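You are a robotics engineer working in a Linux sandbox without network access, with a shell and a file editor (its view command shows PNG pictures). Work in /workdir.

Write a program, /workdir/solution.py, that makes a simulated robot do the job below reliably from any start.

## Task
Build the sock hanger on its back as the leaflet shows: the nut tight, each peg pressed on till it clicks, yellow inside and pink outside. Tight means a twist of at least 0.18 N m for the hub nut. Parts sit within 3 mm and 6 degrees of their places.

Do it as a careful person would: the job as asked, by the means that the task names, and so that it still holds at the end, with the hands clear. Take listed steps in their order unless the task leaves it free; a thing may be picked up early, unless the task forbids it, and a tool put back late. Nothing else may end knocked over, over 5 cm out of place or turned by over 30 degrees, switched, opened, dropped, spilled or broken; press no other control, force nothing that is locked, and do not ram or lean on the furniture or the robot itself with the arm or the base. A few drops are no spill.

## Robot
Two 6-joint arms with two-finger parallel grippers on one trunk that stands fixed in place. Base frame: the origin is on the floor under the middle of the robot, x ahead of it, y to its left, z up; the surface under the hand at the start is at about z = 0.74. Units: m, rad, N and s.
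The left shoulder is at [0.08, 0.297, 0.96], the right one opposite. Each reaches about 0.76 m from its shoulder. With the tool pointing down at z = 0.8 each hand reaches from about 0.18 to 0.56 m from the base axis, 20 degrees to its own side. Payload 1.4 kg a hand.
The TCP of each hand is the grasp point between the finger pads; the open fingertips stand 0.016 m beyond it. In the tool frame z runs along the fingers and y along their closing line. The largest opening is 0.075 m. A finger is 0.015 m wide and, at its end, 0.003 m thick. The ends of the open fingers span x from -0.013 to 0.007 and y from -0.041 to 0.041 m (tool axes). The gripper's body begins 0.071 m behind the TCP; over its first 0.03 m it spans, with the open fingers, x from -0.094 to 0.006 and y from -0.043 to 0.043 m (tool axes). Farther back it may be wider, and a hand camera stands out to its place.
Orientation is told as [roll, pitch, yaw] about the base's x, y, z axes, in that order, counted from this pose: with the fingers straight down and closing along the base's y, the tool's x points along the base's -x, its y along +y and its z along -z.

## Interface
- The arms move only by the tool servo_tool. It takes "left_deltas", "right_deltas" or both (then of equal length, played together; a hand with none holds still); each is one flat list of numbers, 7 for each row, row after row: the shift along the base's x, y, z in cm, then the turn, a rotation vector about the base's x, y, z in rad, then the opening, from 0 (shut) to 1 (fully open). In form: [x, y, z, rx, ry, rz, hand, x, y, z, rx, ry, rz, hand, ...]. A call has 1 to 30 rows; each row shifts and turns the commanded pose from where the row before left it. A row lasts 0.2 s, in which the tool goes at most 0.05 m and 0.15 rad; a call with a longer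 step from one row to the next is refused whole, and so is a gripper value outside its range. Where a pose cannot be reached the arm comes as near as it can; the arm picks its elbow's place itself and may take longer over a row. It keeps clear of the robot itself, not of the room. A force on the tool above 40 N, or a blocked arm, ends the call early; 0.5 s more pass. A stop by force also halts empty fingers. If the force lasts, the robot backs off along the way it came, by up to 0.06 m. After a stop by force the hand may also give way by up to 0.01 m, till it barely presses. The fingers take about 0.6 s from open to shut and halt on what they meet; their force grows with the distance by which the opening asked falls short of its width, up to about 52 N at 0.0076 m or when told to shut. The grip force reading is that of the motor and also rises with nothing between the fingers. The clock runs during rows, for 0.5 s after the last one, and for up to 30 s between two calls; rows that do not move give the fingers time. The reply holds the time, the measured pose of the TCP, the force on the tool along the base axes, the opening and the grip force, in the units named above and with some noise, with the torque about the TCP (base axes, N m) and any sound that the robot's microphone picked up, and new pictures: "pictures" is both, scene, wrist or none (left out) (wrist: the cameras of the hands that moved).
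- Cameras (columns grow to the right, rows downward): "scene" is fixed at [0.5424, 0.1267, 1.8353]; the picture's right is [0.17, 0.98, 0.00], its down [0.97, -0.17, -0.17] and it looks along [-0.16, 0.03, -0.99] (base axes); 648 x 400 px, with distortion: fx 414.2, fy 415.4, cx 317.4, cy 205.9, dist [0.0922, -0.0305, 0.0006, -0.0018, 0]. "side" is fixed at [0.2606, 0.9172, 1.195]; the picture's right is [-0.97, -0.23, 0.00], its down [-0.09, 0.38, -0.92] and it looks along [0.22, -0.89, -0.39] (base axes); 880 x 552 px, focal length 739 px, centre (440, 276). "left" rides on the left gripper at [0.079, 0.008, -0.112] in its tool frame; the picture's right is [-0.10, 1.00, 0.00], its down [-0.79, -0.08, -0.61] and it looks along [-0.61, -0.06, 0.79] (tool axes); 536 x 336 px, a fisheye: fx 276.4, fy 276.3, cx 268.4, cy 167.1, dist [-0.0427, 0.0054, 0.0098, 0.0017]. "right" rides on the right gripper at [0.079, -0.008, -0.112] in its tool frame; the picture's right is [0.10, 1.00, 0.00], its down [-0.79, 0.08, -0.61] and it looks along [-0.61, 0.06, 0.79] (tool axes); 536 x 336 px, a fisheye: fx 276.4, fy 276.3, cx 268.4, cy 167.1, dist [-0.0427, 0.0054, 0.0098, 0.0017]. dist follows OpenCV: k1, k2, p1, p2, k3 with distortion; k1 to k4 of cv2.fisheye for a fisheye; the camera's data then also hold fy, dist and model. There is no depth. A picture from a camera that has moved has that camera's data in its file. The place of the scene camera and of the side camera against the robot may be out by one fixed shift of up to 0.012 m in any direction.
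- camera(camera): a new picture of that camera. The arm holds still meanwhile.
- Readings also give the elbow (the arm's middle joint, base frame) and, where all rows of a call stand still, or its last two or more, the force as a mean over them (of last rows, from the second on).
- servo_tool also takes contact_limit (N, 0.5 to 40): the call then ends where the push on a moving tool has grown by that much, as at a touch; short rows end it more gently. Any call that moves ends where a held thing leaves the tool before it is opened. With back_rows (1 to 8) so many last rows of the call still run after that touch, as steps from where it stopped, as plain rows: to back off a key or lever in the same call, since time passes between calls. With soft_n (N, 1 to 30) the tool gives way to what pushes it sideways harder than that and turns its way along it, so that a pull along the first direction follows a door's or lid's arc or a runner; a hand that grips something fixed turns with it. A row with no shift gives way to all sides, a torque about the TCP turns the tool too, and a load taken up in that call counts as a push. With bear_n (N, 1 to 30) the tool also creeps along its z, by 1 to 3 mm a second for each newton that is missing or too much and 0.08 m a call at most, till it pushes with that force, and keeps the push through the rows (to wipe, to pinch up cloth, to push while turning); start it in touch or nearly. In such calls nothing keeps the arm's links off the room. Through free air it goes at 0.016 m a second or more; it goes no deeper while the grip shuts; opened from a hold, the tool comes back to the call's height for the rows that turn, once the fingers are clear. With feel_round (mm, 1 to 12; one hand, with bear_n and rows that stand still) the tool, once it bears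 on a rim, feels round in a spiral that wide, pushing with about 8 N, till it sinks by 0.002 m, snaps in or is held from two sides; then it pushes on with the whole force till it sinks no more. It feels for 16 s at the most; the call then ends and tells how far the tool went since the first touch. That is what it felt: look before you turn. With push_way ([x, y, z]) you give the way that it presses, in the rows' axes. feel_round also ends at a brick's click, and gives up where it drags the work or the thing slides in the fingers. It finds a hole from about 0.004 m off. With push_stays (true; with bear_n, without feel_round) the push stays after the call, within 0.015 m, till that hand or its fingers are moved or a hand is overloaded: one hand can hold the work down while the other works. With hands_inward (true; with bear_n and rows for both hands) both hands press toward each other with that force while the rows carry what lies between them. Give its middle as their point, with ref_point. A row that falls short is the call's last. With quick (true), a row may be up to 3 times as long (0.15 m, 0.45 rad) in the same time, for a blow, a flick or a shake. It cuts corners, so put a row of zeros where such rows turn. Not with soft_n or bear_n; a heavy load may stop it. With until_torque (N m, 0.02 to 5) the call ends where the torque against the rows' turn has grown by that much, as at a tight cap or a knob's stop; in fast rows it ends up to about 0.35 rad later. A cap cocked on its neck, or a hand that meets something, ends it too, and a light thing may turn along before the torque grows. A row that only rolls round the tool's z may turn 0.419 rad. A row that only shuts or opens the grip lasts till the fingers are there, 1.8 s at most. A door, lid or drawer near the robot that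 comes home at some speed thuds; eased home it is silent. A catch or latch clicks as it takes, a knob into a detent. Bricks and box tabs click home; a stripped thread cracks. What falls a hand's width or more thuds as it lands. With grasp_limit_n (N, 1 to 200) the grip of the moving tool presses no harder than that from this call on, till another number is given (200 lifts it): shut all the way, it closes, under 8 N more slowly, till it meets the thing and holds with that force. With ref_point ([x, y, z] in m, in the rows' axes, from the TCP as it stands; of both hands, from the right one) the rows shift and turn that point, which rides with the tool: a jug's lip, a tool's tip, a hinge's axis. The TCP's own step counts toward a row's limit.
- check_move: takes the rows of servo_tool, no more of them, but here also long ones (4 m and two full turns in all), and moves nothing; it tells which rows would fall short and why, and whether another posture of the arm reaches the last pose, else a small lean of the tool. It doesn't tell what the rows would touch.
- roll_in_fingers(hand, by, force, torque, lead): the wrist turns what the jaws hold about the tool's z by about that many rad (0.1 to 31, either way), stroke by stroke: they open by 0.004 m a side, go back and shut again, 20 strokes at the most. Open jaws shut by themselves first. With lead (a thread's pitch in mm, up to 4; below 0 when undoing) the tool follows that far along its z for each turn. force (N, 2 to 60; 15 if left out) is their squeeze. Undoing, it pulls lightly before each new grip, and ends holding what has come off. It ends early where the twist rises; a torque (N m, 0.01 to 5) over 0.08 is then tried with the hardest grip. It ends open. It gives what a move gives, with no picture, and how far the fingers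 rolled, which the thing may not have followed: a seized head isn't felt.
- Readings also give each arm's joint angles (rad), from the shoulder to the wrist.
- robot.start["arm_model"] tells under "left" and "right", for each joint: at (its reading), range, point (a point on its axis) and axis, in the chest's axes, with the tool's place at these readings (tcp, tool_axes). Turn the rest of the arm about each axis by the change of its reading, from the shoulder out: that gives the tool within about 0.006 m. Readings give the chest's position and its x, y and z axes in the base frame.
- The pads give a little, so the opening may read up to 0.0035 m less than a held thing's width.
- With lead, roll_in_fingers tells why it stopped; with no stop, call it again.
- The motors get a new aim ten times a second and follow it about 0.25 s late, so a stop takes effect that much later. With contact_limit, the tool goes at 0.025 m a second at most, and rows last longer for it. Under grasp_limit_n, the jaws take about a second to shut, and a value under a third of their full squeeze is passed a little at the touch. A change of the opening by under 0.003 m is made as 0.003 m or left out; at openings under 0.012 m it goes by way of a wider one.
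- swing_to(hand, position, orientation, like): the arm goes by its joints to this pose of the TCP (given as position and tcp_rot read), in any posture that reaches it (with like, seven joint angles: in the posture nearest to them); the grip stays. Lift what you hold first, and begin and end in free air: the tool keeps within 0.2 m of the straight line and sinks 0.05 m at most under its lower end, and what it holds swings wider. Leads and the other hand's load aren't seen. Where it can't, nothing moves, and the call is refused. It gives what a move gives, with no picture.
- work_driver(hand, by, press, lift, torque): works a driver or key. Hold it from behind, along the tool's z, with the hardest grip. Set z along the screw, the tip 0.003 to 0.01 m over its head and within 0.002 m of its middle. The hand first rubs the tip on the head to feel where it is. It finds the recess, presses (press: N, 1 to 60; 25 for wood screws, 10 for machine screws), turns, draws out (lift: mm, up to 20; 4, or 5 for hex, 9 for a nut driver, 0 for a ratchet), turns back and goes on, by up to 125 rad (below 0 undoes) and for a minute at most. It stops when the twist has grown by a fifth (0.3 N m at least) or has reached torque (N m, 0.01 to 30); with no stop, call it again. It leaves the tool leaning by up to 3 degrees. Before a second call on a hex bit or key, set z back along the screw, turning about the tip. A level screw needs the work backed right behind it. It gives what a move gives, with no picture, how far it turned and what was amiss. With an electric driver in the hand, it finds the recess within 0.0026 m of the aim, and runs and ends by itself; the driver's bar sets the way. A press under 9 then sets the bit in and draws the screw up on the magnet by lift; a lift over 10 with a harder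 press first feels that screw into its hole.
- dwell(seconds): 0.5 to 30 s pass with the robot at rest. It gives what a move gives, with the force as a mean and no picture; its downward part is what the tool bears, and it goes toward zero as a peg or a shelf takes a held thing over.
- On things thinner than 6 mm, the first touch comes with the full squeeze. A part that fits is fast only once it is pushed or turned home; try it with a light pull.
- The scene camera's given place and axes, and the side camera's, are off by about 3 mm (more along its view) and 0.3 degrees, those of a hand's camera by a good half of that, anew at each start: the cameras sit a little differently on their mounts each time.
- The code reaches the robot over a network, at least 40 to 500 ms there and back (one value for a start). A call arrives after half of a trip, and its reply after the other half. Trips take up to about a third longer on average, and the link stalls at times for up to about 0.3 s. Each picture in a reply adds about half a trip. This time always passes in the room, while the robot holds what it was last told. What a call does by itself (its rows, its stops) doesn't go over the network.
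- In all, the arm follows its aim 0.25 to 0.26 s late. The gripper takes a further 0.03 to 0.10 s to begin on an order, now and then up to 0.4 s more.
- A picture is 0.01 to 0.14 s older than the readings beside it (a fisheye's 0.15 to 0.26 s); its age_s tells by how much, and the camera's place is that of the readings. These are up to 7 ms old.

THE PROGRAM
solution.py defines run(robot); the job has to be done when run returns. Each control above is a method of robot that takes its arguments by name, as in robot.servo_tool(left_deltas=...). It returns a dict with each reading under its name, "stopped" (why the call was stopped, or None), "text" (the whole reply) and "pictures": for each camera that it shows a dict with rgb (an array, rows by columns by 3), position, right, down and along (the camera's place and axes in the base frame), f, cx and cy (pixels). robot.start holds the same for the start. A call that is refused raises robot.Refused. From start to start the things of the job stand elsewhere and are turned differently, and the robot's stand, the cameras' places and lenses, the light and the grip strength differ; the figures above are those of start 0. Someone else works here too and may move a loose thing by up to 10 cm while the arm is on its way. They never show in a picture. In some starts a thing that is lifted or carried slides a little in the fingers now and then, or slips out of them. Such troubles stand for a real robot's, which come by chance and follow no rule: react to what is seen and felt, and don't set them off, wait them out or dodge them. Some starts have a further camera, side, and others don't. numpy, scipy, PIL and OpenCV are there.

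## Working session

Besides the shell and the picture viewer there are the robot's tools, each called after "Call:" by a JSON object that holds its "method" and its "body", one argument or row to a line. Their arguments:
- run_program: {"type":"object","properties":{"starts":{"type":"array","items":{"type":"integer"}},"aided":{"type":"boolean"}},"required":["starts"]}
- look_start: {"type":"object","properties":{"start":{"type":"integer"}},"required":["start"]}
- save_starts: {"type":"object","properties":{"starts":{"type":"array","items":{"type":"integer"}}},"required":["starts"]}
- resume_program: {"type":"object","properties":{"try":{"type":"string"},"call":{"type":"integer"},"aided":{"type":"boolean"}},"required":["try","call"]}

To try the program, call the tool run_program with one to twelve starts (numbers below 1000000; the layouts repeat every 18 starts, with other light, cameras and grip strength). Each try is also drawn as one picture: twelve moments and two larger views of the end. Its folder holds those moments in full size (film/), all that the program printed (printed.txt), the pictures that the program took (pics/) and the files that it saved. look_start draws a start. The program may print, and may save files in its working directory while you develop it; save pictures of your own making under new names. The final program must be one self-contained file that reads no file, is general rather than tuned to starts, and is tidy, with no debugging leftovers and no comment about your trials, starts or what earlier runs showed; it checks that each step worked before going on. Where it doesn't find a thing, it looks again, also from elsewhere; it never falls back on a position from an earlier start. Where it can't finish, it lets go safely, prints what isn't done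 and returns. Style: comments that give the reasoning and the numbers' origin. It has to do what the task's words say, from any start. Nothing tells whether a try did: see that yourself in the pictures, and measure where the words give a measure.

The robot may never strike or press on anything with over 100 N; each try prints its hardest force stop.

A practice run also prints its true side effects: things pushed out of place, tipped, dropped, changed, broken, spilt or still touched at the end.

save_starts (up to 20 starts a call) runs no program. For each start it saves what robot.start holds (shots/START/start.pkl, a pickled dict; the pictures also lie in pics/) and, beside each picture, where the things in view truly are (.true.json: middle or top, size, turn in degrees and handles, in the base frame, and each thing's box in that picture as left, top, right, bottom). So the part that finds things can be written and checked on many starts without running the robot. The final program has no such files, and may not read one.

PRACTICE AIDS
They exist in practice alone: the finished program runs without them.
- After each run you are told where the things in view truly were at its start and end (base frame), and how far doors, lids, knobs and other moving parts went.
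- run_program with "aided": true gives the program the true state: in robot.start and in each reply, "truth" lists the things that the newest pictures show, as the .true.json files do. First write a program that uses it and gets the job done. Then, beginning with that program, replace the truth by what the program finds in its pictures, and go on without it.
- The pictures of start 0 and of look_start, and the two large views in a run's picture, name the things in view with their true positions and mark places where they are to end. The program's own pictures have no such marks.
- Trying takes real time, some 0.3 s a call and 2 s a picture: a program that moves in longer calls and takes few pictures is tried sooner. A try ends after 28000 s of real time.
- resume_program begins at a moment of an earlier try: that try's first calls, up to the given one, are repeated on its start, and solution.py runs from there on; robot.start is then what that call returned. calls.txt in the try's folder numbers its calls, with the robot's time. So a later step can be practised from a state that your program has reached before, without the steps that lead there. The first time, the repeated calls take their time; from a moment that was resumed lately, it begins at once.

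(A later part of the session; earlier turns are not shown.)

View /workdir/v/m1.png

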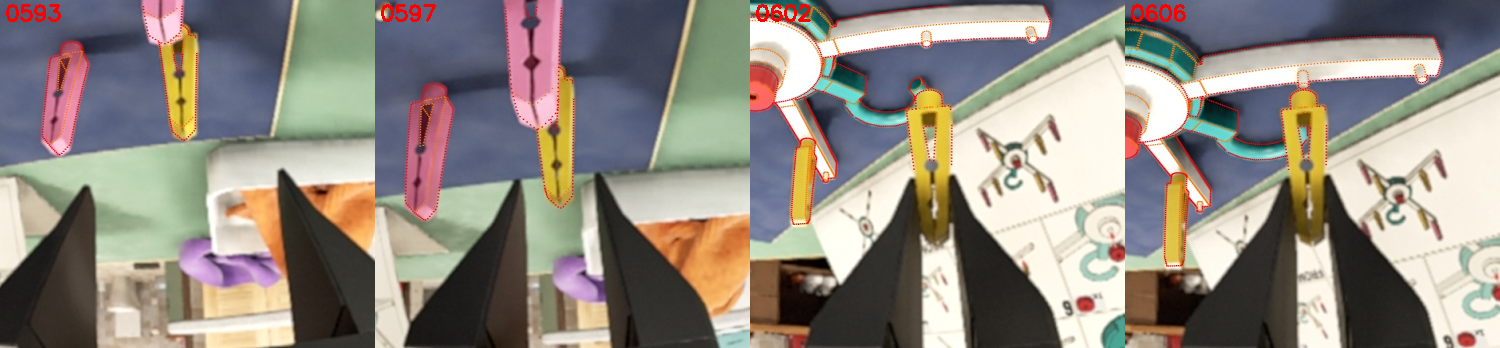

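```bash
cd /workdir/dev; cat > t_rel.py <<'EOF'
import sys,re,glob,numpy as np
from collections import defaultdict
rows=defaultdict(list)
for run in sys.argv[1:]:
  for f in sorted(glob.glob(f'/workdir/runs/{run}*/trace.txt')):
    cur=None
    for l in open(f):
        m=re.search(r'take (\w+) (\w+) (\w+) cost.* lean (\d+) w (\d+)',l)
        if m: cur=dict(kind=m[2],hand=m[3][0],lean=m[4],w=m[5],rel=None,p=[],run=f.split('/')[3][-2:],n=l.split()[0][1:]); rows[m[2]].append(cur)
        m=re.search(r'inhand \[(.*?)\].*REL \[(.*)\]',l)
        if m and cur and not cur['p']: cur['rel']=np.array(m[2].split(),float); cur['x']=float(m[1].split()[0])
        m=re.search(r'PRESS (\w+) (\d+) .* depth (\S+)',l)
        if m and cur: cur['p'].append(m[3]+('!' if 'snap' in l else ''))
for k,v in rows.items():
    v=[c for c in v if c['rel'] is not None]
    if not v: continue
    print(k,'mean z',np.mean([c['rel'][2] for c in v]).round(1))
    for c in v: print('  ',c['run'],c['n'],c['hand'],'lean',c['lean'],'x%.0f'%c['x'],'w',c['w'],c['rel'].round(1),*c['p'][:7])
EOF
python t_rel.py 025
```

```text
arm mean z 0.2
   t0 60 l lean 9 x49 w 13 [ 0.1 -0.1  0.8] 11.2 10.6
   t0 85 l lean 9 x-49 w 13 [-0.6 -0.9 -0.1] 10.2 10.0
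   t0 109 l lean 26 x49 w 13 [-2.2 -0.7  0.8] 12.7 12.3
   t0 139 l lean 9 x-50 w 13 [-1.   0.6  0.4] 11.5 10.9
   t1 41 r lean 0 x52 w 13 [-0.2  0.2 -0.3] 10.0 9.3
   t1 65 r lean 17 x49 w 13 [ 0.   0.2 -0.1] 10.6 10.0
   t1 93 r lean 9 x-49 w 13 [-0.9  0.6 -0.4] -1.2 10.9 10.3
   t1 123 r lean 34 x45 w 13 [ 1.1 -0.1 -0.1] 9.5 10.8
   t3 41 l lean 0 x50 w 13 [-0.4  0.5 -0.2] 10.5 9.9
   t3 65 r lean 0 x50 w 13 [-0.7 -0.9  0.6] 11.0 10.5
   t3 88 l lean 9 x31 w 13 [ 0.6  0.2 -0. ] 10.2 9.8
   t3 109 r lean 9 x33 w 13 [-0.9  0.2  1.6] 12.3 11.7
   t6 41 l lean 0 x48 w 13 [ 0.2 -1.2  0.3]
   t6 60 l lean 9 x50 w 13 [0.7 0.3 0.8] 10.6 10.1
   t6 88 r lean 0 x50 w 13 [0.4 0.1 0.3] 11.4 10.8
   t6 110 l lean 26 x48 w 13 [-0.1 -1.  -0.4] 10.5 10.4
   t6 131 r lean 9 x-47 w 13 [-0.8  0.3  0. ] 10.0 9.7
hook mean z -1.2
   t0 183 r lean 26 x30 w 13 [ 2.   0.3 -2.1] -2.8 11.5 11.1
   t1 153 r lean 17 x30 w 13 [ 2.   0.8 -1.3] -2.3 11.3 10.8
   t3 131 r lean 9 x30 w 13 [-0.2  0.8 -1. ] 9.7 9.5
   t6 153 r lean 17 x31 w 13 [-0.3 -0.2 -0.6] 10.1 9.7
disc mean z -0.9
   t0 219 l lean 26 x2 w 29 [-0.5  0.  -0.8] 23.2 22.3
   t1 180 l lean 26 x3 w 29 [ 1.3  0.1 -1. ] -1.7 23.2 22.8
   t3 160 l lean 9 x0 w 29 [-0.6  0.9 -0.9] 22.4 21.7
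   t6 176 l lean 9 x1 w 29 [ 0.3  0.8 -0.7] -1.3 -0.2 21.1 22.9
nut mean z -0.5
   t0 247 l lean 9 x1 w 26 [ 0.1 -0.4 -0.4] -0.9 4.1
   t1 232 l lean 26 x1 w 26 [ 0.7 -0.4 -0.6] -0.9 3.7
   t3 200 l lean 9 x-0 w 26 [ 0.4  0.  -0.7] -1.5 3.9
   t6 205 l lean 9 x-1 w 26 [-1.4  0.5 -0.3] -0.7 3.8
peg mean z -1.2
   t0 523 l lean 9 x9 w 11 [ 0.5 -0.2 -2.5] 0.0 5.8!
   t0 546 l lean 9 x6 w 14 [-1.   0.4 -1.5] 0.9 7.9!
   t0 567 r lean 9 x7 w 11 [-0.1 -0.2 -1.3] 1.0 6.7!
   t0 593 r lean 26 x19 w 14 [-0.8  1.3 -0.1] 2.4 8.8!
   t0 615 l lean 0 x3 w 11 [-2.3  0.  -0.9]
   t0 643 r lean 0 x-0 w 14 [ 0.4  1.4 -1.4]
   t0 674 r lean 0 x-2 w 14 [ 0.2 -0.2 -0.2] 7.5 12.8!
   t0 699 l lean 9 x7 w 14 [-0.8 -0.1 -1.1] 1.3 7.5!
   t0 728 l lean 9 x-7 w 14 [ 1.8 -0.2 -0.6]
   t0 749 l lean 0 x2 w 11 [ 0.7  0.4 -1.9]
   t0 778 r lean 17 x14 w 14 [-0.9  1.8  1.3] 4.7 4.7 3.2 9.1!
   t0 818 l lean 0 x0 w 11 [ 0.4 -0.3 -2.7]
   t1 513 r lean 9 x5 w 11 [-0.1 -0.6 -1.7] 1.0 6.5!
   t1 535 l lean 9 x6 w 11 [-1.5 -0.1 -1.6] 0.6 6.7!
   t1 566 r lean 17 x13 w 14 [-0.1  0.6 -1.6] 1.1 7.1!
   t1 590 l lean 34 x26 w 14 [ 0.7 -1.4 -2.4] -1.3 29.0 46.2 -2.3 2.1 11.2 -6.8
   t3 448 l lean 0 x-0 w 14 [-0.2 -0.1 -1. ] 0.5 6.1!
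   t3 470 r lean 0 x1 w 14 [-1.4  1.  -0.8] 1.4 6.9!
   t3 495 l lean 9 x6 w 14 [-1.4  0.5 -2. ] 0.9 6.3!
   t3 518 r lean 9 x6 w 14 [-0.6  0.  -1.7] 1.4 6.6!
   t3 541 l lean 0 x-0 w 11 [ 1.2 -0.2 -0.5]
   t3 586 l lean 9 x8 w 14 [-0.4 -1.4 -3.1] -1.0 4.9!
   t3 606 r lean 9 x7 w 14 [ 0.9 -0.2 -0.6] 1.9 7.8!
   t6 452 r lean 0 x-0 w 14 [ 0.7  1.  -0.2] 1.6 7.2!
   t6 475 l lean 9 x7 w 11 [-1.8  0.6 -0.5] 1.7 7.1!
   t6 500 r lean 9 x7 w 14 [ 0.1  0.7 -0.7] 1.8 7.9!
   t6 523 l lean 17 x13 w 14 [ 0.1  0.4 -1.7] 1.4 6.9!
   t6 544 r lean 0 x0 w 14 [ 0.1  1.  -0.8] 1.7 6.5!
   t6 566 l lean 9 x8 w 11 [-2.1  2.6 -2.6] -2.4 -3.5 0.4 -0.7 0.7 -0.4 9.2
   t6 631 r lean 17 x14 w 14 [-0.6  1.4 -0.2] 0.2 0.4 -0.4 0.1 -0.5 0.1 -0.8
   t6 745 l lean 17 x13 w 14 [-0.1  0.4 -1.2] 1.2 7.2!
```

```bash
cd /workdir; ls; wc -l src/*.py dev/*.py; ls runs | tail -20
```

```text
dev
pics
runs
shots
solution.py
src
start0
v
   165 src/a_geometry.py
   180 src/b_models.py
   249 src/c_vision.py
   220 src/d_state.py
   386 src/e_world.py
   166 src/f_plan.py
   195 src/g_skills.py
   446 src/h_job.py
    34 dev/base0.py
     4 dev/build.py
    78 dev/calib0.py
    69 dev/calib1.py
    12 dev/calib2.py
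    11 dev/calib3.py
    41 dev/cam.py
     9 dev/ed.py
    28 dev/errfit.py
    30 dev/errfit2.py
    18 dev/exp_fine.py
    31 dev/exp_survey.py
    37 dev/hand1.py
    33 dev/kin.py
    42 dev/lib.py
    14 dev/main1.py
    29 dev/main2.py
    28 dev/main3.py
    16 dev/mont.py
    23 dev/ortho.py
    53 dev/parts.py
    44 dev/pegfit.py
   101 dev/rec.py
   108 dev/shp.py
     9 dev/t.py
    26 dev/t_arm.py
    18 dev/t_arms.py
     7 dev/t_ov.py
    10 dev/t_plan.py
    18 dev/t_rel.py
    32 dev/t_survey.py
     7 dev/t_v.py
    14 dev/z.py
  3041 total
010_start0
011_start0
012_start0
013_start0
014_start0
015_start0
015_start5
016_start0
017_start0
018_start0
019_start0
020_start0
021_start0
022_start0
023_start0
024_start0
025_start0
025_start1
025_start3
025_start6
```

```bash
cd /workdir; cat src/a_geometry.py src/b_models.py
```

```text
"""Builds the sock hanger: hub, four arms, hook, clamp disc, nut, four yellow and four pink pegs.

The arms read their own pose some degrees wrong, so nothing is done blind. Solid models of the
parts are fitted to the edges in the hand cameras' pictures, and one Kalman filter holds the
parts' poses together with each arm's errors. A planner with the arms' kinematics and a height
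map of the table picks hand, grip and path. Each step is looked at before the next one begins.

Lengths are in m and angles in rad; only the parts' models are written in mm.
"""
from collections import defaultdict

import cv2
import numpy as np
from scipy.linalg import block_diag
from scipy.optimize import linear_sum_assignment
from scipy.spatial import cKDTree
from scipy.spatial.transform import Rotation

MM = 1e-3
DEG = np.pi / 180
X, Y, Z = np.eye(3)
DOWN = np.diag([-1., 1., -1.])  # the tool's axes where it reads roll = pitch = yaw = 0


# ---------------------------------------------------------------------------------- geometry
# A pose is a 4 x 4 matrix; most helpers also take stacks of them. A twist is a small motion
# (shift, rotation vector) of a body, told at a given point.

def unit(v):
    return v / (np.linalg.norm(v, axis=-1, keepdims=True) + 1e-12)


def ramp(x, zero, one):
    return np.clip((x - zero) / (one - zero), 0, 1)


def wrap(angle):
    return (angle + np.pi) % (2 * np.pi) - np.pi


def rot(vector):
    vector = np.asarray(vector, float)
    matrices = Rotation.from_rotvec(vector.reshape(-1, 3)).as_matrix()
    return matrices.reshape(*vector.shape[:-1], 3, 3)


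def rotvec(R):
    return Rotation.from_matrix(R.reshape(-1, 3, 3)).as_rotvec().reshape(R.shape[:-1])


def pose(p=(0, 0, 0), R=np.eye(3)):
    p = np.asarray(p, float)
    T = np.zeros(np.broadcast_shapes(p.shape[:-1], R.shape[:-2]) + (4, 4))
    T[..., :3, :3], T[..., :3, 3], T[..., 3, 3] = R, p, 1
    return T


def turn(axis, angle):
    return pose(R=rot(np.multiply.outer(angle, axis)))


def inverse(T):
    R = np.swapaxes(T[..., :3, :3], -1, -2)
    return pose(-(R @ T[..., :3, 3:])[..., 0], R)


def carry(T, points):
    """One point, or a row of points, taken along by each pose."""
    if np.ndim(points) == 1:
        return T[..., :3, :3] @ points + T[..., :3, 3]
    return points @ np.swapaxes(T[..., :3, :3], -1, -2) + T[..., None, :3, 3]


def raised(T, height):
    return pose(np.multiply.outer(height, Z)) @ T


def heading(T):
    return np.arctan2(T[..., 1, 0], T[..., 0, 0])


def twisted(T, twist, at):
    R = rot(twist[3:])
    return pose(at + twist[:3] - R @ at, R) @ T


def twist_between(A, B, at):
    """The twist, told at a point of A, that takes A to B."""
    move = B @ inverse(A)
    return np.r_[carry(move, at) - at, rotvec(move[:3, :3])]


def lever(told_at, wanted_at):
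    """The matrix that tells a twist at another point."""
    L = np.eye(6)
    L[:3, 3:] = np.cross(wanted_at - told_at, np.eye(3))
    return L


def twist_axes(R):
    """The matrix that takes a twist from the axes R to those that R is told in."""
    return np.kron(np.eye(2), R)


def spread(shift, angle):
    """Covariance of a twist, from standard deviations in mm and degrees (one or three of each)."""
    return np.diag(np.r_[np.ones(3) * shift * MM, np.ones(3) * angle * DEG] ** 2)


class Linkage:
    """One arm's joints: a slewing base, three parallel pitch joints, a side swing and a roll."""
    USED = [0, 1, 3, 4, 5, 6]  # the third of the seven readings is a joint that this arm lacks
    LEAST_BEND = 0.3           # a straighter elbow can hardly move the tool in or out

    def __init__(self, model, chest):
        self.at, self.range, axes, points = (
            np.array(model[key])[self.USED] for key in ('at', 'range', 'axis', 'point'))
        self.axes, self.points = unit(axes), points + chest
        self.base = self.points[0]
        self.tool = pose(np.add(model['tcp'], chest), rot(rotvec(np.array(model['tool_axes']).T)))
        # The pitch joints work in an upright plane, in which a point is: outward + 1j * up.
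        self.out = np.cross(self.axes[1], Z)
        wrist = self.points[5] + self.axes[5] * ((self.points[4] - self.points[5]) @ self.axes[5])
        self.wrist = carry(inverse(self.tool), wrist)
        chain = np.vstack([self.points[1:4], wrist]) - self.base
        chain = chain @ self.out + 1j * chain[:, 2]
        self.shoulder, self.links = chain[0], np.diff(chain)
        # The two arms are mirror images, so some joints count the other way round.
        self.sense = np.sign([self.axes[0] @ Z, 1, 1, 1, self.axes[4] @ self.out,
                              self.axes[5] @ self.tool[:3, 2]])

    def forward(self, q, with_axes=False):
        T, axes, points = np.eye(4), [], []
        for i, (axis, point) in enumerate(zip(self.axes, self.points)):
            axes.append(T[..., :3, :3] @ axis)
            points.append(carry(T, point))
            T = T @ pose(point) @ turn(axis, q[..., i] - self.at[i]) @ pose(-point)
        return (T @ self.tool, axes, points) if with_axes else T @ self.tool

    def solve(self, T, offsets):
        """Joint readings for the poses, or the nearest within range, and the room left in rad."""
        wrist = carry(T, self.wrist) - self.base
        out = unit(wrist * [1, 1, 0])
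        up, up0 = -T[..., :3, 2], -self.tool[:3, 2]
        pitch = np.angle(((up * out).sum(-1) + 1j * up[..., 2]) / (up0 @ self.out + 1j * up0[2]))
        swing = np.arcsin(up0 @ self.axes[1]) - np.arcsin((up * np.cross(Z, out)).sum(-1))
        span = (wrist * out).sum(-1) + 1j * wrist[..., 2] - self.shoulder
        span = span - self.links[2] * np.exp(1j * pitch)
        a, b = np.abs(self.links[:2])
        cosine = (np.abs(span) ** 2 - a * a - b * b) / (2 * a * b)
        straightest = np.cos(self.LEAST_BEND + offsets[2])
        bend = np.arccos(np.clip(cosine, -1, straightest))
        upper = np.angle(span * (a + b * np.exp(1j * bend)) / self.links[0])
        fore = upper - bend - np.angle(self.links[1] / self.links[0])
        # The roll shows in where the side swing's axis points in the tool's frame.
        axis = (self.axes[4] @ self.out + 1j * self.axes[4][2]) * np.exp(1j * pitch)
        axis = np.einsum('...i,...ij', axis.real[..., None] * out + axis.imag[..., None] * Z,
                         T[..., :3, :2]) @ [1, 1j]
        roll = np.angle((self.axes[4] @ self.tool[:3, :2] @ [1, 1j]) / axis)
        slew = np.angle((out @ [1, 1j, 0]) / (self.out @ [1, 1j, 0]))
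        change = np.stack([slew, -upper, upper - fore, fore - pitch, swing, roll], -1)
        q = wrap(self.at + self.sense * change - offsets)
        room = np.minimum(q - self.range[:, 0], self.range[:, 1] - q).min(-1)
        room = np.minimum(room, 2 * (straightest - cosine))
        return np.clip(q, self.range[:, 0] + 0.01, self.range[:, 1] - 0.01), room


# ------------------------------------------------------------------------------------ models

class Solid:
    """Convex pieces (each a pair of outlines, in mm), with points along their outer edges."""

    def __init__(self, pieces, holes=(), spacing=1.5):
        self.pieces = [np.vstack(piece) * MM for piece in pieces]
        self.holes = [(np.array([x, 0, z]) * MM, radius * MM, facing * Z)
                      for x, z, radius, facing in holes]
        self.corners = np.vstack(self.pieces)
        self.middle = (self.corners.min(0) + self.corners.max(0)) / 2
        squares = (self.corners - self.middle) ** 2
        self.radius = np.sqrt(squares.sum(1).max())
        self.levers = np.sqrt((squares.sum(1)[:, None] - squares).max(0))  # about its three axes
        normals, offsets, edges = [], [], []
        for piece in self.pieces:
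            low, high = np.split(piece, 2)
            low1, high1 = np.roll(low, -1, 0), np.roll(high, -1, 0)
            n = unit(1e6 * np.vstack([np.cross(high1 - low, high - low1),
                                      np.cross(low, low1).sum(0), np.cross(high, high1).sum(0)]))
            on = np.vstack([(low + low1 + high + high1) / 4, low.mean(0), high.mean(0)])
            n *= np.sign(((on - piece.mean(0)) * n).sum(1))[:, None]
            normals.append(n)
            offsets.append((n * on).sum(1))
            for i in range(len(low)):
                edges += [(low[i], low1[i], n[i], n[-2]), (high[i], high1[i], n[i], n[-1]),
                          (low[i], high[i], n[i], n[(i - 1) % len(low)])]
        self.first = np.cumsum([0] + [len(n) for n in normals[:-1]])
        self.normals, self.offsets = np.vstack(normals), np.concatenate(offsets)
        self._sample_edges(*map(np.array, zip(*edges)), spacing * MM)

    def _sample_edges(self, a, b, n1, n2, spacing):
        counts = np.maximum(1, np.round(np.linalg.norm(b - a, axis=1) / spacing)).astype(int)
        k = np.repeat(np.arange(len(a)), counts)
        share = np.concatenate([(np.arange(n) + 0.5) / n for n in counts])
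        points, along, n1, n2 = a[k] + (b - a)[k] * share[:, None], unit(b - a)[k], n1[k], n2[k]
        # Where pieces join, an edge is buried, or is a crease between one face and the other piece.
        e, across = 0.2 * MM, unit(n1 - n2)
        covered1 = self.holds(points + e * (across + 0.2 * n1))
        covered2 = self.holds(points + e * (0.2 * n2 - across))
        covered = self.holds(points + e * (n1 + n2))
        crease = covered & (covered1 != covered2)
        n1 = np.where((crease & covered1)[:, None], -n1, n1)
        n2 = np.where((crease & covered2)[:, None], -n2, n2)
        keep = crease | ~(covered1 | covered2 | covered)
        rows = [np.stack([points, along, n1, n2], 1)[keep]]
        convex = [~crease[keep]]
        for centre, radius, facing in self.holes:
            out, normal = ring(1, 0, 14), np.tile(facing, (14, 1))
            rows.append(np.stack([centre + radius * out, np.cross(normal, out), normal,
                                  normal - 0.01 * out], 1))
            convex.append(np.zeros(14, bool))
        self.points, self.along, self.n1, self.n2 = np.swapaxes(np.vstack(rows), 0, 1)
        self.convex = np.concatenate(convex)
        self.sharp = ((self.n1 * self.n2).sum(1) < 0.6) | ~self.convex

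    def holds(self, points):
        beyond = points @ self.normals.T - self.offsets
        return (np.maximum.reduceat(beyond, self.first, 1) < 0).any(1)

    def blocks(self, starts, end):
        """Whether the lines from each start to the end pass through the solid."""
        a = (starts @ self.normals.T - self.offsets).astype(np.float32)
        b = (end @ self.normals.T - self.offsets).astype(np.float32)
        cut = a / (a - b + 1e-12)
        enters = np.maximum.reduceat(np.where(a > 0, np.where(b > 0, 2, cut), 0), self.first, 1)
        leaves = np.minimum.reduceat(np.where(b > 0, cut, 1), self.first, 1)
        return (enters < leaves).any(1)

    def skin(self, spacing):
        """Points all over the surface, about that many mm apart."""
        points = []
        for piece in self.pieces:
            low, high = np.split(piece, 2)
            rings = [np.tile(low.mean(0), (len(low), 1)), low, high,
                     np.tile(high.mean(0), (len(low), 1))]
            for a, b in zip(rings, rings[1:]):
                for outline in np.linspace(a, b, int(np.abs(b - a).max() / spacing / MM * 2) + 2):
                    sides = np.roll(outline, -1, 0) - outline
                    shares = np.linspace(0, 1, int(np.abs(sides).max() / spacing / MM * 2) + 2)
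                    points.append((outline + shares[:, None, None] * sides).reshape(-1, 3))
        points = np.vstack(points)
        points = points[np.argsort(-np.linalg.norm(points - self.middle, axis=1))]
        return points[np.unique(np.round(points / spacing / MM), axis=0, return_index=True)[1]]


def ring(radius, z, n, x=0):
    angles = np.arange(n) * 2 * np.pi / n
    return np.c_[x + radius * np.cos(angles), radius * np.sin(angles), np.full(n, z)]


def cylinder(radius, z0, z1, n, x=0):
    return ring(radius, z0, n, x), ring(radius, z1, n, x)


def oblong(x0, x1, y0, y1, z):
    return np.array([(x0, y0, z), (x1, y0, z), (x1, y1, z), (x0, y1, z)], float)


def block(x0, x1, half_width, z0, z1):
    return tuple(oblong(x0, x1, -half_width, half_width, z) for z in (z0, z1))


def swung(piece, degrees):
    return tuple(carry(turn(Z, degrees * DEG), outline) for outline in piece)


# The parts' sizes were measured in close pictures from the hand cameras. Each model stands on
# z = 0, the way up that the part is built in, with the hole or stud that locates it at x = 0.
PIN_CIRCLE = 27.0            # radius of the hub's five pins
ARM_SLOTS = (45, 135, 225, 315)  # degrees from the hook's slot
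STUDS = dict(yellow=68.2, pink=124.3)  # along an arm, from its hole
BAR_TOP = 16.1
HEAD_TOP = 16.6


def hub_model():
    pieces = [cylinder(43.5, 0, 3.8, 48), cylinder(8, 3.8, 15.3, 24), cylinder(3, 15.3, 38.5, 12)]
    pieces += [swung(cylinder(3, 3.8, 15.2, 12, PIN_CIRCLE), a) for a in (0, *ARM_SLOTS)]
    slots = (0, *ARM_SLOTS, 360)
    for a, b in zip(slots, slots[1:]):  # the rim is straight blocks between the slots
        joints = np.linspace(a + 10.4, b - 10.4, 3 + (b - a) // 90)
        half = (joints[1] - joints[0]) / 2
        pieces += [swung(block(37.6, 42.5, 41 * np.tan(half * DEG), 3.8, 15.6), angle)
                   for angle in joints[:-1] + half]
    return Solid(pieces)


def bar_model(length, extras):
    """An arm or the hook: a bar whose head, with the hole, is cut back to lie over the hub."""
    pieces = [block(-6.8, 19, 6.35, 5.4, HEAD_TOP), block(19, length, 6.35, 0, BAR_TOP)]
    return Solid(pieces + extras, [(0, HEAD_TOP, 3.3, 1), (0, 5.4, 3.3, -1)])


def hook_model():
    tube = ring(5.5, 0, 12)
    cuts = [np.c_[66.2 + (24.9 + tube[:, 0]) * np.cos(a), (24.9 + tube[:, 0]) * np.sin(a),
                  5.6 + tube[:, 1]] for a in np.linspace(-181, 79, 12) * DEG]
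    return bar_model(43.6, list(zip(cuts, cuts[1:])))


def peg_model():
    def slab(*outline):
        return tuple(np.insert(np.array(outline), 1, y, 1) for y in (-5.4, 5.4))

    leg = slab((3.5, 12), (9.3, 12), (7.3, 36), (0.7, 36))
    jaws = slab((7.3, 36), (5.2, 62), (0.6, 67), (-0.6, 67), (-5.2, 62), (-7.3, 36))
    return Solid([cylinder(5.9, 0, 9.4, 16), block(-9.3, 9.3, 5.4, 9.4, 12),
                  leg, swung(leg, 180), jaws])


def finger_pieces(side, opening, margin=0):
    """One finger: (z, back edge's x, thickness) from tip to root; its front edge is at x = 7."""
    cuts = [(16, -7, 3), (-10, -27, 7), (-45, -58, 22), (-66, -94, 23)]
    cuts = [oblong(x - margin, 7 + margin, opening / 2 - margin, opening / 2 + thick + margin, z)
            * [1, side, 1] for z, x, thick in cuts]
    return list(zip(cuts, cuts[1:]))


SOLIDS = dict(
    hub=hub_model(),
    arm=bar_model(135.2, [cylinder(2.4, BAR_TOP, 24, 12, x) for x in STUDS.values()]),
    hook=hook_model(),
    disc=Solid([cylinder(36, 0, 3, 48), cylinder(14.7, 3, 13, 32)],
               [(0, 13, 3.2, 1), (0, 0, 3.2, -1)]),
    nut=Solid([cylinder(8, 0, 2, 24), cylinder(12.8, 2, 14, 32)],
              [(0, 14, 3.2, 1), (0, 0, 3.2, -1)]),
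    peg=peg_model(),
    mat=Solid([block(-137, 137, 407, -0.1, 0)], spacing=6))

MAT_TOP = 0.747    # what the parts stand on; the filter ties both arms' heights to it
TABLE_TOP = 0.740
MAT_HALF = np.array([0.140, 0.410])  # the mat's board; its cloth is 3 mm smaller all round
CLOTH = 2 * MM     # the cloth's pile hides this much of whatever stands on it

CELL = 2 * MM  # of the maps of the table
GRID = np.stack(np.meshgrid(np.arange(0, 0.95, CELL), np.arange(-0.75, 0.75, CELL), TABLE_TOP,
                            indexing='ij'), -1)[:, :, 0]
```

```bash
cd /workdir; cat src/c_vision.py
```

```text
# ------------------------------------------------------------------------------------ vision

def colour_maps(rgb):
    """For each colour that matters, how surely each pixel has it (0 to 1).

    The ratios of red and blue to green hardly change with shade or exposure.
    """
    light = np.log(cv2.GaussianBlur(rgb.astype(np.float32), (0, 0), 0.7) + 6)
    u, v, top = light[..., 0] - light[..., 1], light[..., 2] - light[..., 1], light.max(2)
    lit = ramp(top, np.log(26), np.log(40))
    purple = v / np.maximum(u, 0.1)
    maps = dict(
        teal=ramp(u, -0.28, -0.5) * ramp(v, 0.3, 0.15) * ramp(v - u, 0.2, 0.4) * lit,
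        yellow=ramp(v, -0.7, -1.0) * ramp(u, 0.0, 0.1) * ramp(u, 0.7, 0.55) * lit,
        pink=ramp(u, 0.25, 0.45) * ramp(purple, 0.08, 0.2) * lit,
        red=ramp(u, 0.6, 0.9) * ramp(purple, 0.2, 0.1) * ramp(v, -0.45, -0.3) * lit,
        white=(ramp(u, -0.12, -0.05) * ramp(u, 0.3, 0.2) * ramp(v, -0.4, -0.28)
               * ramp(v, 0.25, 0.12) * ramp(top, np.log(60), np.log(95))),
        blue=ramp(v, 0.1, 0.25) * ramp(u, 0.2, 0.05) * ramp(u + v, -0.3, -0.1),
        green=ramp(u, -0.05, -0.12) * ramp(v, -0.05, -0.12) * ramp(v - u, 0.3, 0.15))
    maps['ground'] = np.maximum(maps['blue'], maps['green'])
    return {name: values.astype(np.float32) for name, values in maps.items()}


def look_up(image, pixels):
    """The image's values between pixels; cv2.remap takes only maps of modest width."""
    flat = pixels.reshape(-1, 2).astype(np.float32)
    padded = np.pad(flat, ((0, 1024 - len(flat) % 1024), (0, 0))).reshape(-1, 1024, 2)
    values = cv2.remap(image, padded, None, cv2.INTER_LINEAR, borderMode=cv2.BORDER_REPLICATE)
    return values.reshape(-1, *image.shape[2:])[:len(flat)].reshape(
        *pixels.shape[:-1], *image.shape[2:])


class View:
    """A picture with its lens and, in T, the best guess at its camera's pose."""

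    def __init__(self, picture):
        self.rgb = picture['rgb'].astype(np.float32)
        self.colours = colour_maps(self.rgb)
        self.size = np.array(self.rgb.shape[1::-1])
        self.pixels = np.dstack(np.meshgrid(*map(np.arange, self.size)))
        self.f = np.array([picture['f'], picture.get('fy', picture['f'])])
        self.centre = np.array([picture['cx'], picture['cy']])
        self.dist = picture.get('dist', np.zeros(5))
        self.fisheye = picture.get('model') == 'fisheye'
        axes = np.c_[picture['right'], picture['down'], picture['along']]
        self.T = self.given = pose(picture['position'], rot(rotvec(axes)))

    def _lens(self, flat):
        """Where the lens puts a ray; rays are told by their angle for a fisheye, else by slope."""
        k, r2 = self.dist, (flat ** 2).sum(-1, keepdims=True)
        if self.fisheye:
            return flat * (1 + r2 * (k[0] + r2 * (k[1] + r2 * (k[2] + r2 * k[3]))))
        skew = np.array([k[3], k[2]])
        radial = 1 + r2 * (k[0] + r2 * (k[1] + r2 * k[4]))
        return flat * (radial + 2 * (flat @ skew)[..., None]) + r2 * skew

    def project(self, points):
        p = (points - self.T[:3, 3]) @ self.T[:3, :3]
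        r = np.linalg.norm(p[..., :2], axis=-1, keepdims=True) + 1e-12
        scale = np.arctan2(r, p[..., 2:]) / r if self.fisheye else 1 / p[..., 2:]
        return self._lens(p[..., :2] * scale) * self.f + self.centre

    def at_height(self, pixels, z):
        """Where the pixels' rays come down to a height; rays that don't are taken far away."""
        flat = wanted = (pixels - self.centre) / self.f
        for _ in range(8):
            flat = flat + 0.8 * (wanted - self._lens(flat))
        r = np.linalg.norm(flat, axis=-1, keepdims=True) + 1e-12
        angle = r if self.fisheye else np.arctan(r)
        rays = np.concatenate([flat / r * np.sin(angle), np.cos(angle)], -1) @ self.T[:3, :3].T
        return self.T[:3, 3] + rays * (z - self.T[2, 3]) / np.minimum(rays[..., 2:], -1e-3)

    def shows(self, pixels):
        inside = ((pixels > 4) & (pixels < self.size - 5)).all(-1)
        if self.fisheye:  # its corners are dark
            inside &= np.linalg.norm(pixels - self.centre, axis=-1) < 0.52 * self.size[0]
        return inside

    def distance(self, points):
        return np.linalg.norm(points - self.T[:3, 3], axis=-1)

    def blobs(self, colour, where):
        mask = np.uint8(where & (self.colours[colour] > 0.5))
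        count, labels = cv2.connectedComponents(
            cv2.morphologyEx(mask, cv2.MORPH_OPEN, np.ones((3, 3))))
        return [labels == k for k in range(1, count)]

    def silhouette(self, solid, T, mask=None, corner=(0, 0)):
        mask = np.zeros(self.size[::-1], np.uint8) if mask is None else mask
        pixels = (self.project(carry(T, solid.corners)) - corner) * 8
        for piece in np.split(pixels, np.cumsum([len(p) for p in solid.pieces[:-1]])):
            cv2.fillConvexPoly(mask, cv2.convexHull(np.int32(piece)), 1, shift=3)
        return mask


class Edges:
    """The points of a solid's edges that a view should show, and how they move with the solid."""

    def __init__(self, view, solid, T, blockers):
        eye = carry(inverse(T), view.T[:3, 3])
        sight = unit(eye - solid.points)
        f1, f2 = (solid.n1 * sight).sum(1), (solid.n2 * sight).sum(1)
        contour = ((f1 > 0) != (f2 > 0)) & solid.convex
        k = np.flatnonzero(contour | (solid.sharp & (f1 > 0.1) & (f2 > 0.1)))
        bulge = unit(solid.n1[k] + solid.n2[k])
        out = unit(np.cross(solid.along[k], sight[k]))
        out *= np.where((out * bulge).sum(1) < 0, -1, 1)[:, None]
        starts = solid.points[k] + 0.2 * MM * bulge + 0.3 * MM * sight[k]
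        seen = ~solid.blocks(starts, eye)
        k, out, starts = k[seen], out[seen], carry(T, starts[seen])
        # On the outline the part's colour ends; other edges have the part on both sides.
        outline = contour[k] & ~solid.blocks(solid.points[k] + MM * out - 0.2 * sight[k], eye)
        points, out = carry(T, solid.points[k]), out @ T[:3, :3].T
        sunk = (points[:, 2] < MAT_TOP + CLOTH) & (solid is not SOLIDS['mat'])
        pixels = view.project(points)
        seen = view.shows(pixels)
        for other, at in blockers:
            back = inverse(at)
            seen[seen] = ~other.blocks(carry(back, starts[seen]), carry(back, view.T[:3, 3]))
        self.whole = outline.sum()
        points, out, along = points[seen], out[seen], solid.along[k[seen]] @ T[:3, :3].T
        self.pixels, self.outline, self.sunk = pixels[seen], outline[seen], sunk[seen]
        self.along = unit(view.project(points + 0.1 * MM * along) - self.pixels)
        moved = (view.project(points + 0.1 * MM * out) - self.pixels) / (0.1 * MM)
        moved -= self.along * (moved * self.along).sum(1, keepdims=True)
        self.out = unit(moved)
        gain = out * np.linalg.norm(moved, axis=1, keepdims=True)
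        self.jacobian = np.c_[gain, np.cross(points - carry(T, solid.middle), gain)]
        # A bar's few end points say as much as the many along its sides.
        self.rarity = 1 / (4 + ((self.out @ self.out[self.outline].T) ** 2).sum(1))

    def across(self, offsets, part=slice(None)):
        return self.pixels[part, None] + offsets[..., None] * self.out[part, None]

    def find(self, view, colour, reach):
        """For each point, how many pixels farther out the picture has an edge, and how clear."""
        steps = np.arange(-reach - 2, reach + 2.01, 0.5)
        lines = self.across(steps)
        rgb = sum(look_up(view.rgb, lines + k * self.along[:, None]) for k in (-0.8, 0, 0.8)) / 3
        slope, ends = np.zeros((2, *rgb.shape[:2]))
        slope[:, 2:-2] = np.linalg.norm(rgb[:, 4:] - rgb[:, :-4], axis=2) / 2
        own = look_up(view.colours[colour], lines)
        ends[:, 4:-4] = own[:, :-8] * (1 - own[:, 8:])
        peak = (slope >= np.roll(slope, 1, 1)) & (slope > np.roll(slope, -1, 1))
        merit = np.sqrt(slope) * peak * np.where(self.outline[:, None], 0.25 + ends, 1)
        merit *= np.exp(-0.8 * (steps / reach) ** 2) * (np.abs(steps) <= reach)
        rows, best = np.arange(len(merit)), np.clip(merit.argmax(1), 3, len(steps) - 4)
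        a, b, c = (slope[rows, best + k] for k in (-1, 0, 1))
        found = steps[best] + np.clip(0.25 * (a - c) / np.minimum(a - 2 * b + c, -1e-6), -1, 1)
        # Blur makes the brighter side look up to half a pixel wider than it is.
        inner, outer = (rgb[rows, best + k] @ [0.3, 0.59, 0.11] for k in (-3, 3))
        found -= 0.5 * (inner - outer) / (inner + outer + 1)
        clear = ramp(b, 3, 14) * (merit[rows, best] > 0)
        return found, clear * np.where(self.outline, 0.3 + 0.7 * ends[rows, best], 0.8)


def scattered(rounds, count, size):
    """Trial steps for a random search: from none to long, each in only some of the directions."""
    random, shape = np.random.default_rng(0), (rounds, count, size)
    return random.normal(size=shape) * (random.random(shape) < 0.6) * np.linspace(0, 1.5, count)[:, None]


class Fit:
    """A solid's pose fitted to one view, starting from a guess with the given covariance.

    T            the pose found
    seen         the share of the outline that lies in view
    support      the share of that outline which the picture bears out
    score        edges borne out less edges missed, to choose between look-alike poses
    information  and pull: what the picture says about the twist from the guess, for the filter
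    """
    LEAST_POINTS = 12
    NOISE = 0.8  # pixels
    SWELL = 0.4  # pixels
    TRIALS = scattered(3, 500, 6)

    def __init__(self, view, solid, colour, guess, covariance, blockers):
        self.T, self.seen, self.support, self.score, self.good = guess, 0, 0, -np.inf, False
        self.information, self.pull = np.zeros((6, 6)), np.zeros(6)
        middle, twist = carry(guess, solid.middle), np.zeros(6)
        edges = Edges(view, solid, guess, blockers)
        if edges.outline.sum() < self.LEAST_POINTS:
            return
        doubt = np.sqrt(np.average((edges.jacobian @ covariance * edges.jacobian).sum(1),
                                   weights=edges.rarity))
        if doubt > 2:
            twist = self._rough(view.colours[colour], edges, covariance, doubt)
        for reach in [r for r in (14, 8, 5) if r < 2 * doubt] + [3, 2]:
            edges = Edges(view, solid, twisted(guess, twist, middle), blockers)
            if edges.outline.sum() < self.LEAST_POINTS:
                return
            found, clear = edges.find(view, colour, reach)
            J, outline, step, misses = edges.jacobian, edges.outline, np.zeros(6), found
            for _ in range(4):  # least squares, heeding ever less the points that disagree
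                weight = clear * np.where(edges.sunk, 0.1, 1) / self.NOISE ** 2
                weight /= 1 + (misses / (reach / 3)) ** 2
                # The whole outline may look too wide or too narrow, which says nothing of distance.
                share = weight * outline / (weight @ outline + self.SWELL ** -2)
                heeded = weight[:, None] * (J - np.outer(outline, share @ J))
                self.information = J.T @ heeded
                self.pull = self.information @ twist + found @ heeded
                step = covariance @ np.linalg.solve(
                    np.eye(6) + self.information @ covariance, self.pull) - twist
                misses = found - J @ step
                misses -= outline * np.clip(share @ misses, -1, 1)
            twist = twist + step
        slack = np.where(edges.sunk, 2.5, 1)
        match = clear * np.exp(-0.5 * (misses / slack) ** 2)
        self.T = twisted(guess, twist, middle)
        self.seen = edges.outline.sum() / edges.whole
        say = np.sqrt(edges.rarity)
        say /= say[edges.outline].mean()
        # Where the part lies in deep shade, no edge is to be expected.
        lit = 0.3 + ramp(look_up(view.rgb, edges.across(np.array([-1.5]))).max((1, 2)), 30, 70)
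        self.support = np.average(match, weights=say * lit * edges.outline)
        self.good = self.support > 0.42
        self.edges, self.twist = edges, twist
        self.score = (say * (match - 0.25))[~edges.sunk].sum()
        self.score += 60 * self._hole_contrast(view, solid)
        self.score *= 1 if self.T[2, 2] > 0.6 else 0.8  # most parts lie the right way up

    def _hole_contrast(self, view, solid):
        """How much darker the hole is than the face round it; a hole that isn't there counts against."""
        for centre, radius, facing in solid.holes:
            if facing @ unit(carry(inverse(self.T), view.T[:3, 3]) - centre) > 0.4:
                rings = centre + np.array([0.45, 1.55])[:, None, None] * ring(radius, 0, 12)
                pixels = view.project(carry(self.T, rings))
                if view.shows(pixels).all():
                    hole, face = np.median(look_up(view.rgb, pixels).max(2), axis=1)
                    return ramp(hole / (face + 1), 0.95, 0.6) - 0.5
        return 0

    def _rough(self, own, edges, covariance, doubt):
        """Of many likely twists, the one whose outline best parts the colour from the rest."""
        values, vectors = np.linalg.eigh(covariance)
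        scale = np.sqrt(np.maximum(values, 0))[:, None] * vectors.T
        shares = np.cumsum(edges.rarity * edges.outline)
        some = np.searchsorted(shares, np.linspace(0.005, 0.995, 80) * shares[-1])
        best = np.zeros(6)
        for trials, gap in zip(self.TRIALS, 1.5 + doubt / np.array([5, 7, 12])):
            shifts = edges.jacobian[some] @ ((best + trials) @ scale).T
            blurred = cv2.GaussianBlur(own, (0, 0), gap / 2)
            contrast = (look_up(blurred, edges.across(shifts - gap, some))
                        - look_up(blurred, edges.across(shifts + gap, some)))
            best = best + trials[np.argmax(contrast.mean(0) - 0.005 * ((best + trials) ** 2).sum(1))]
        return best @ scale
```

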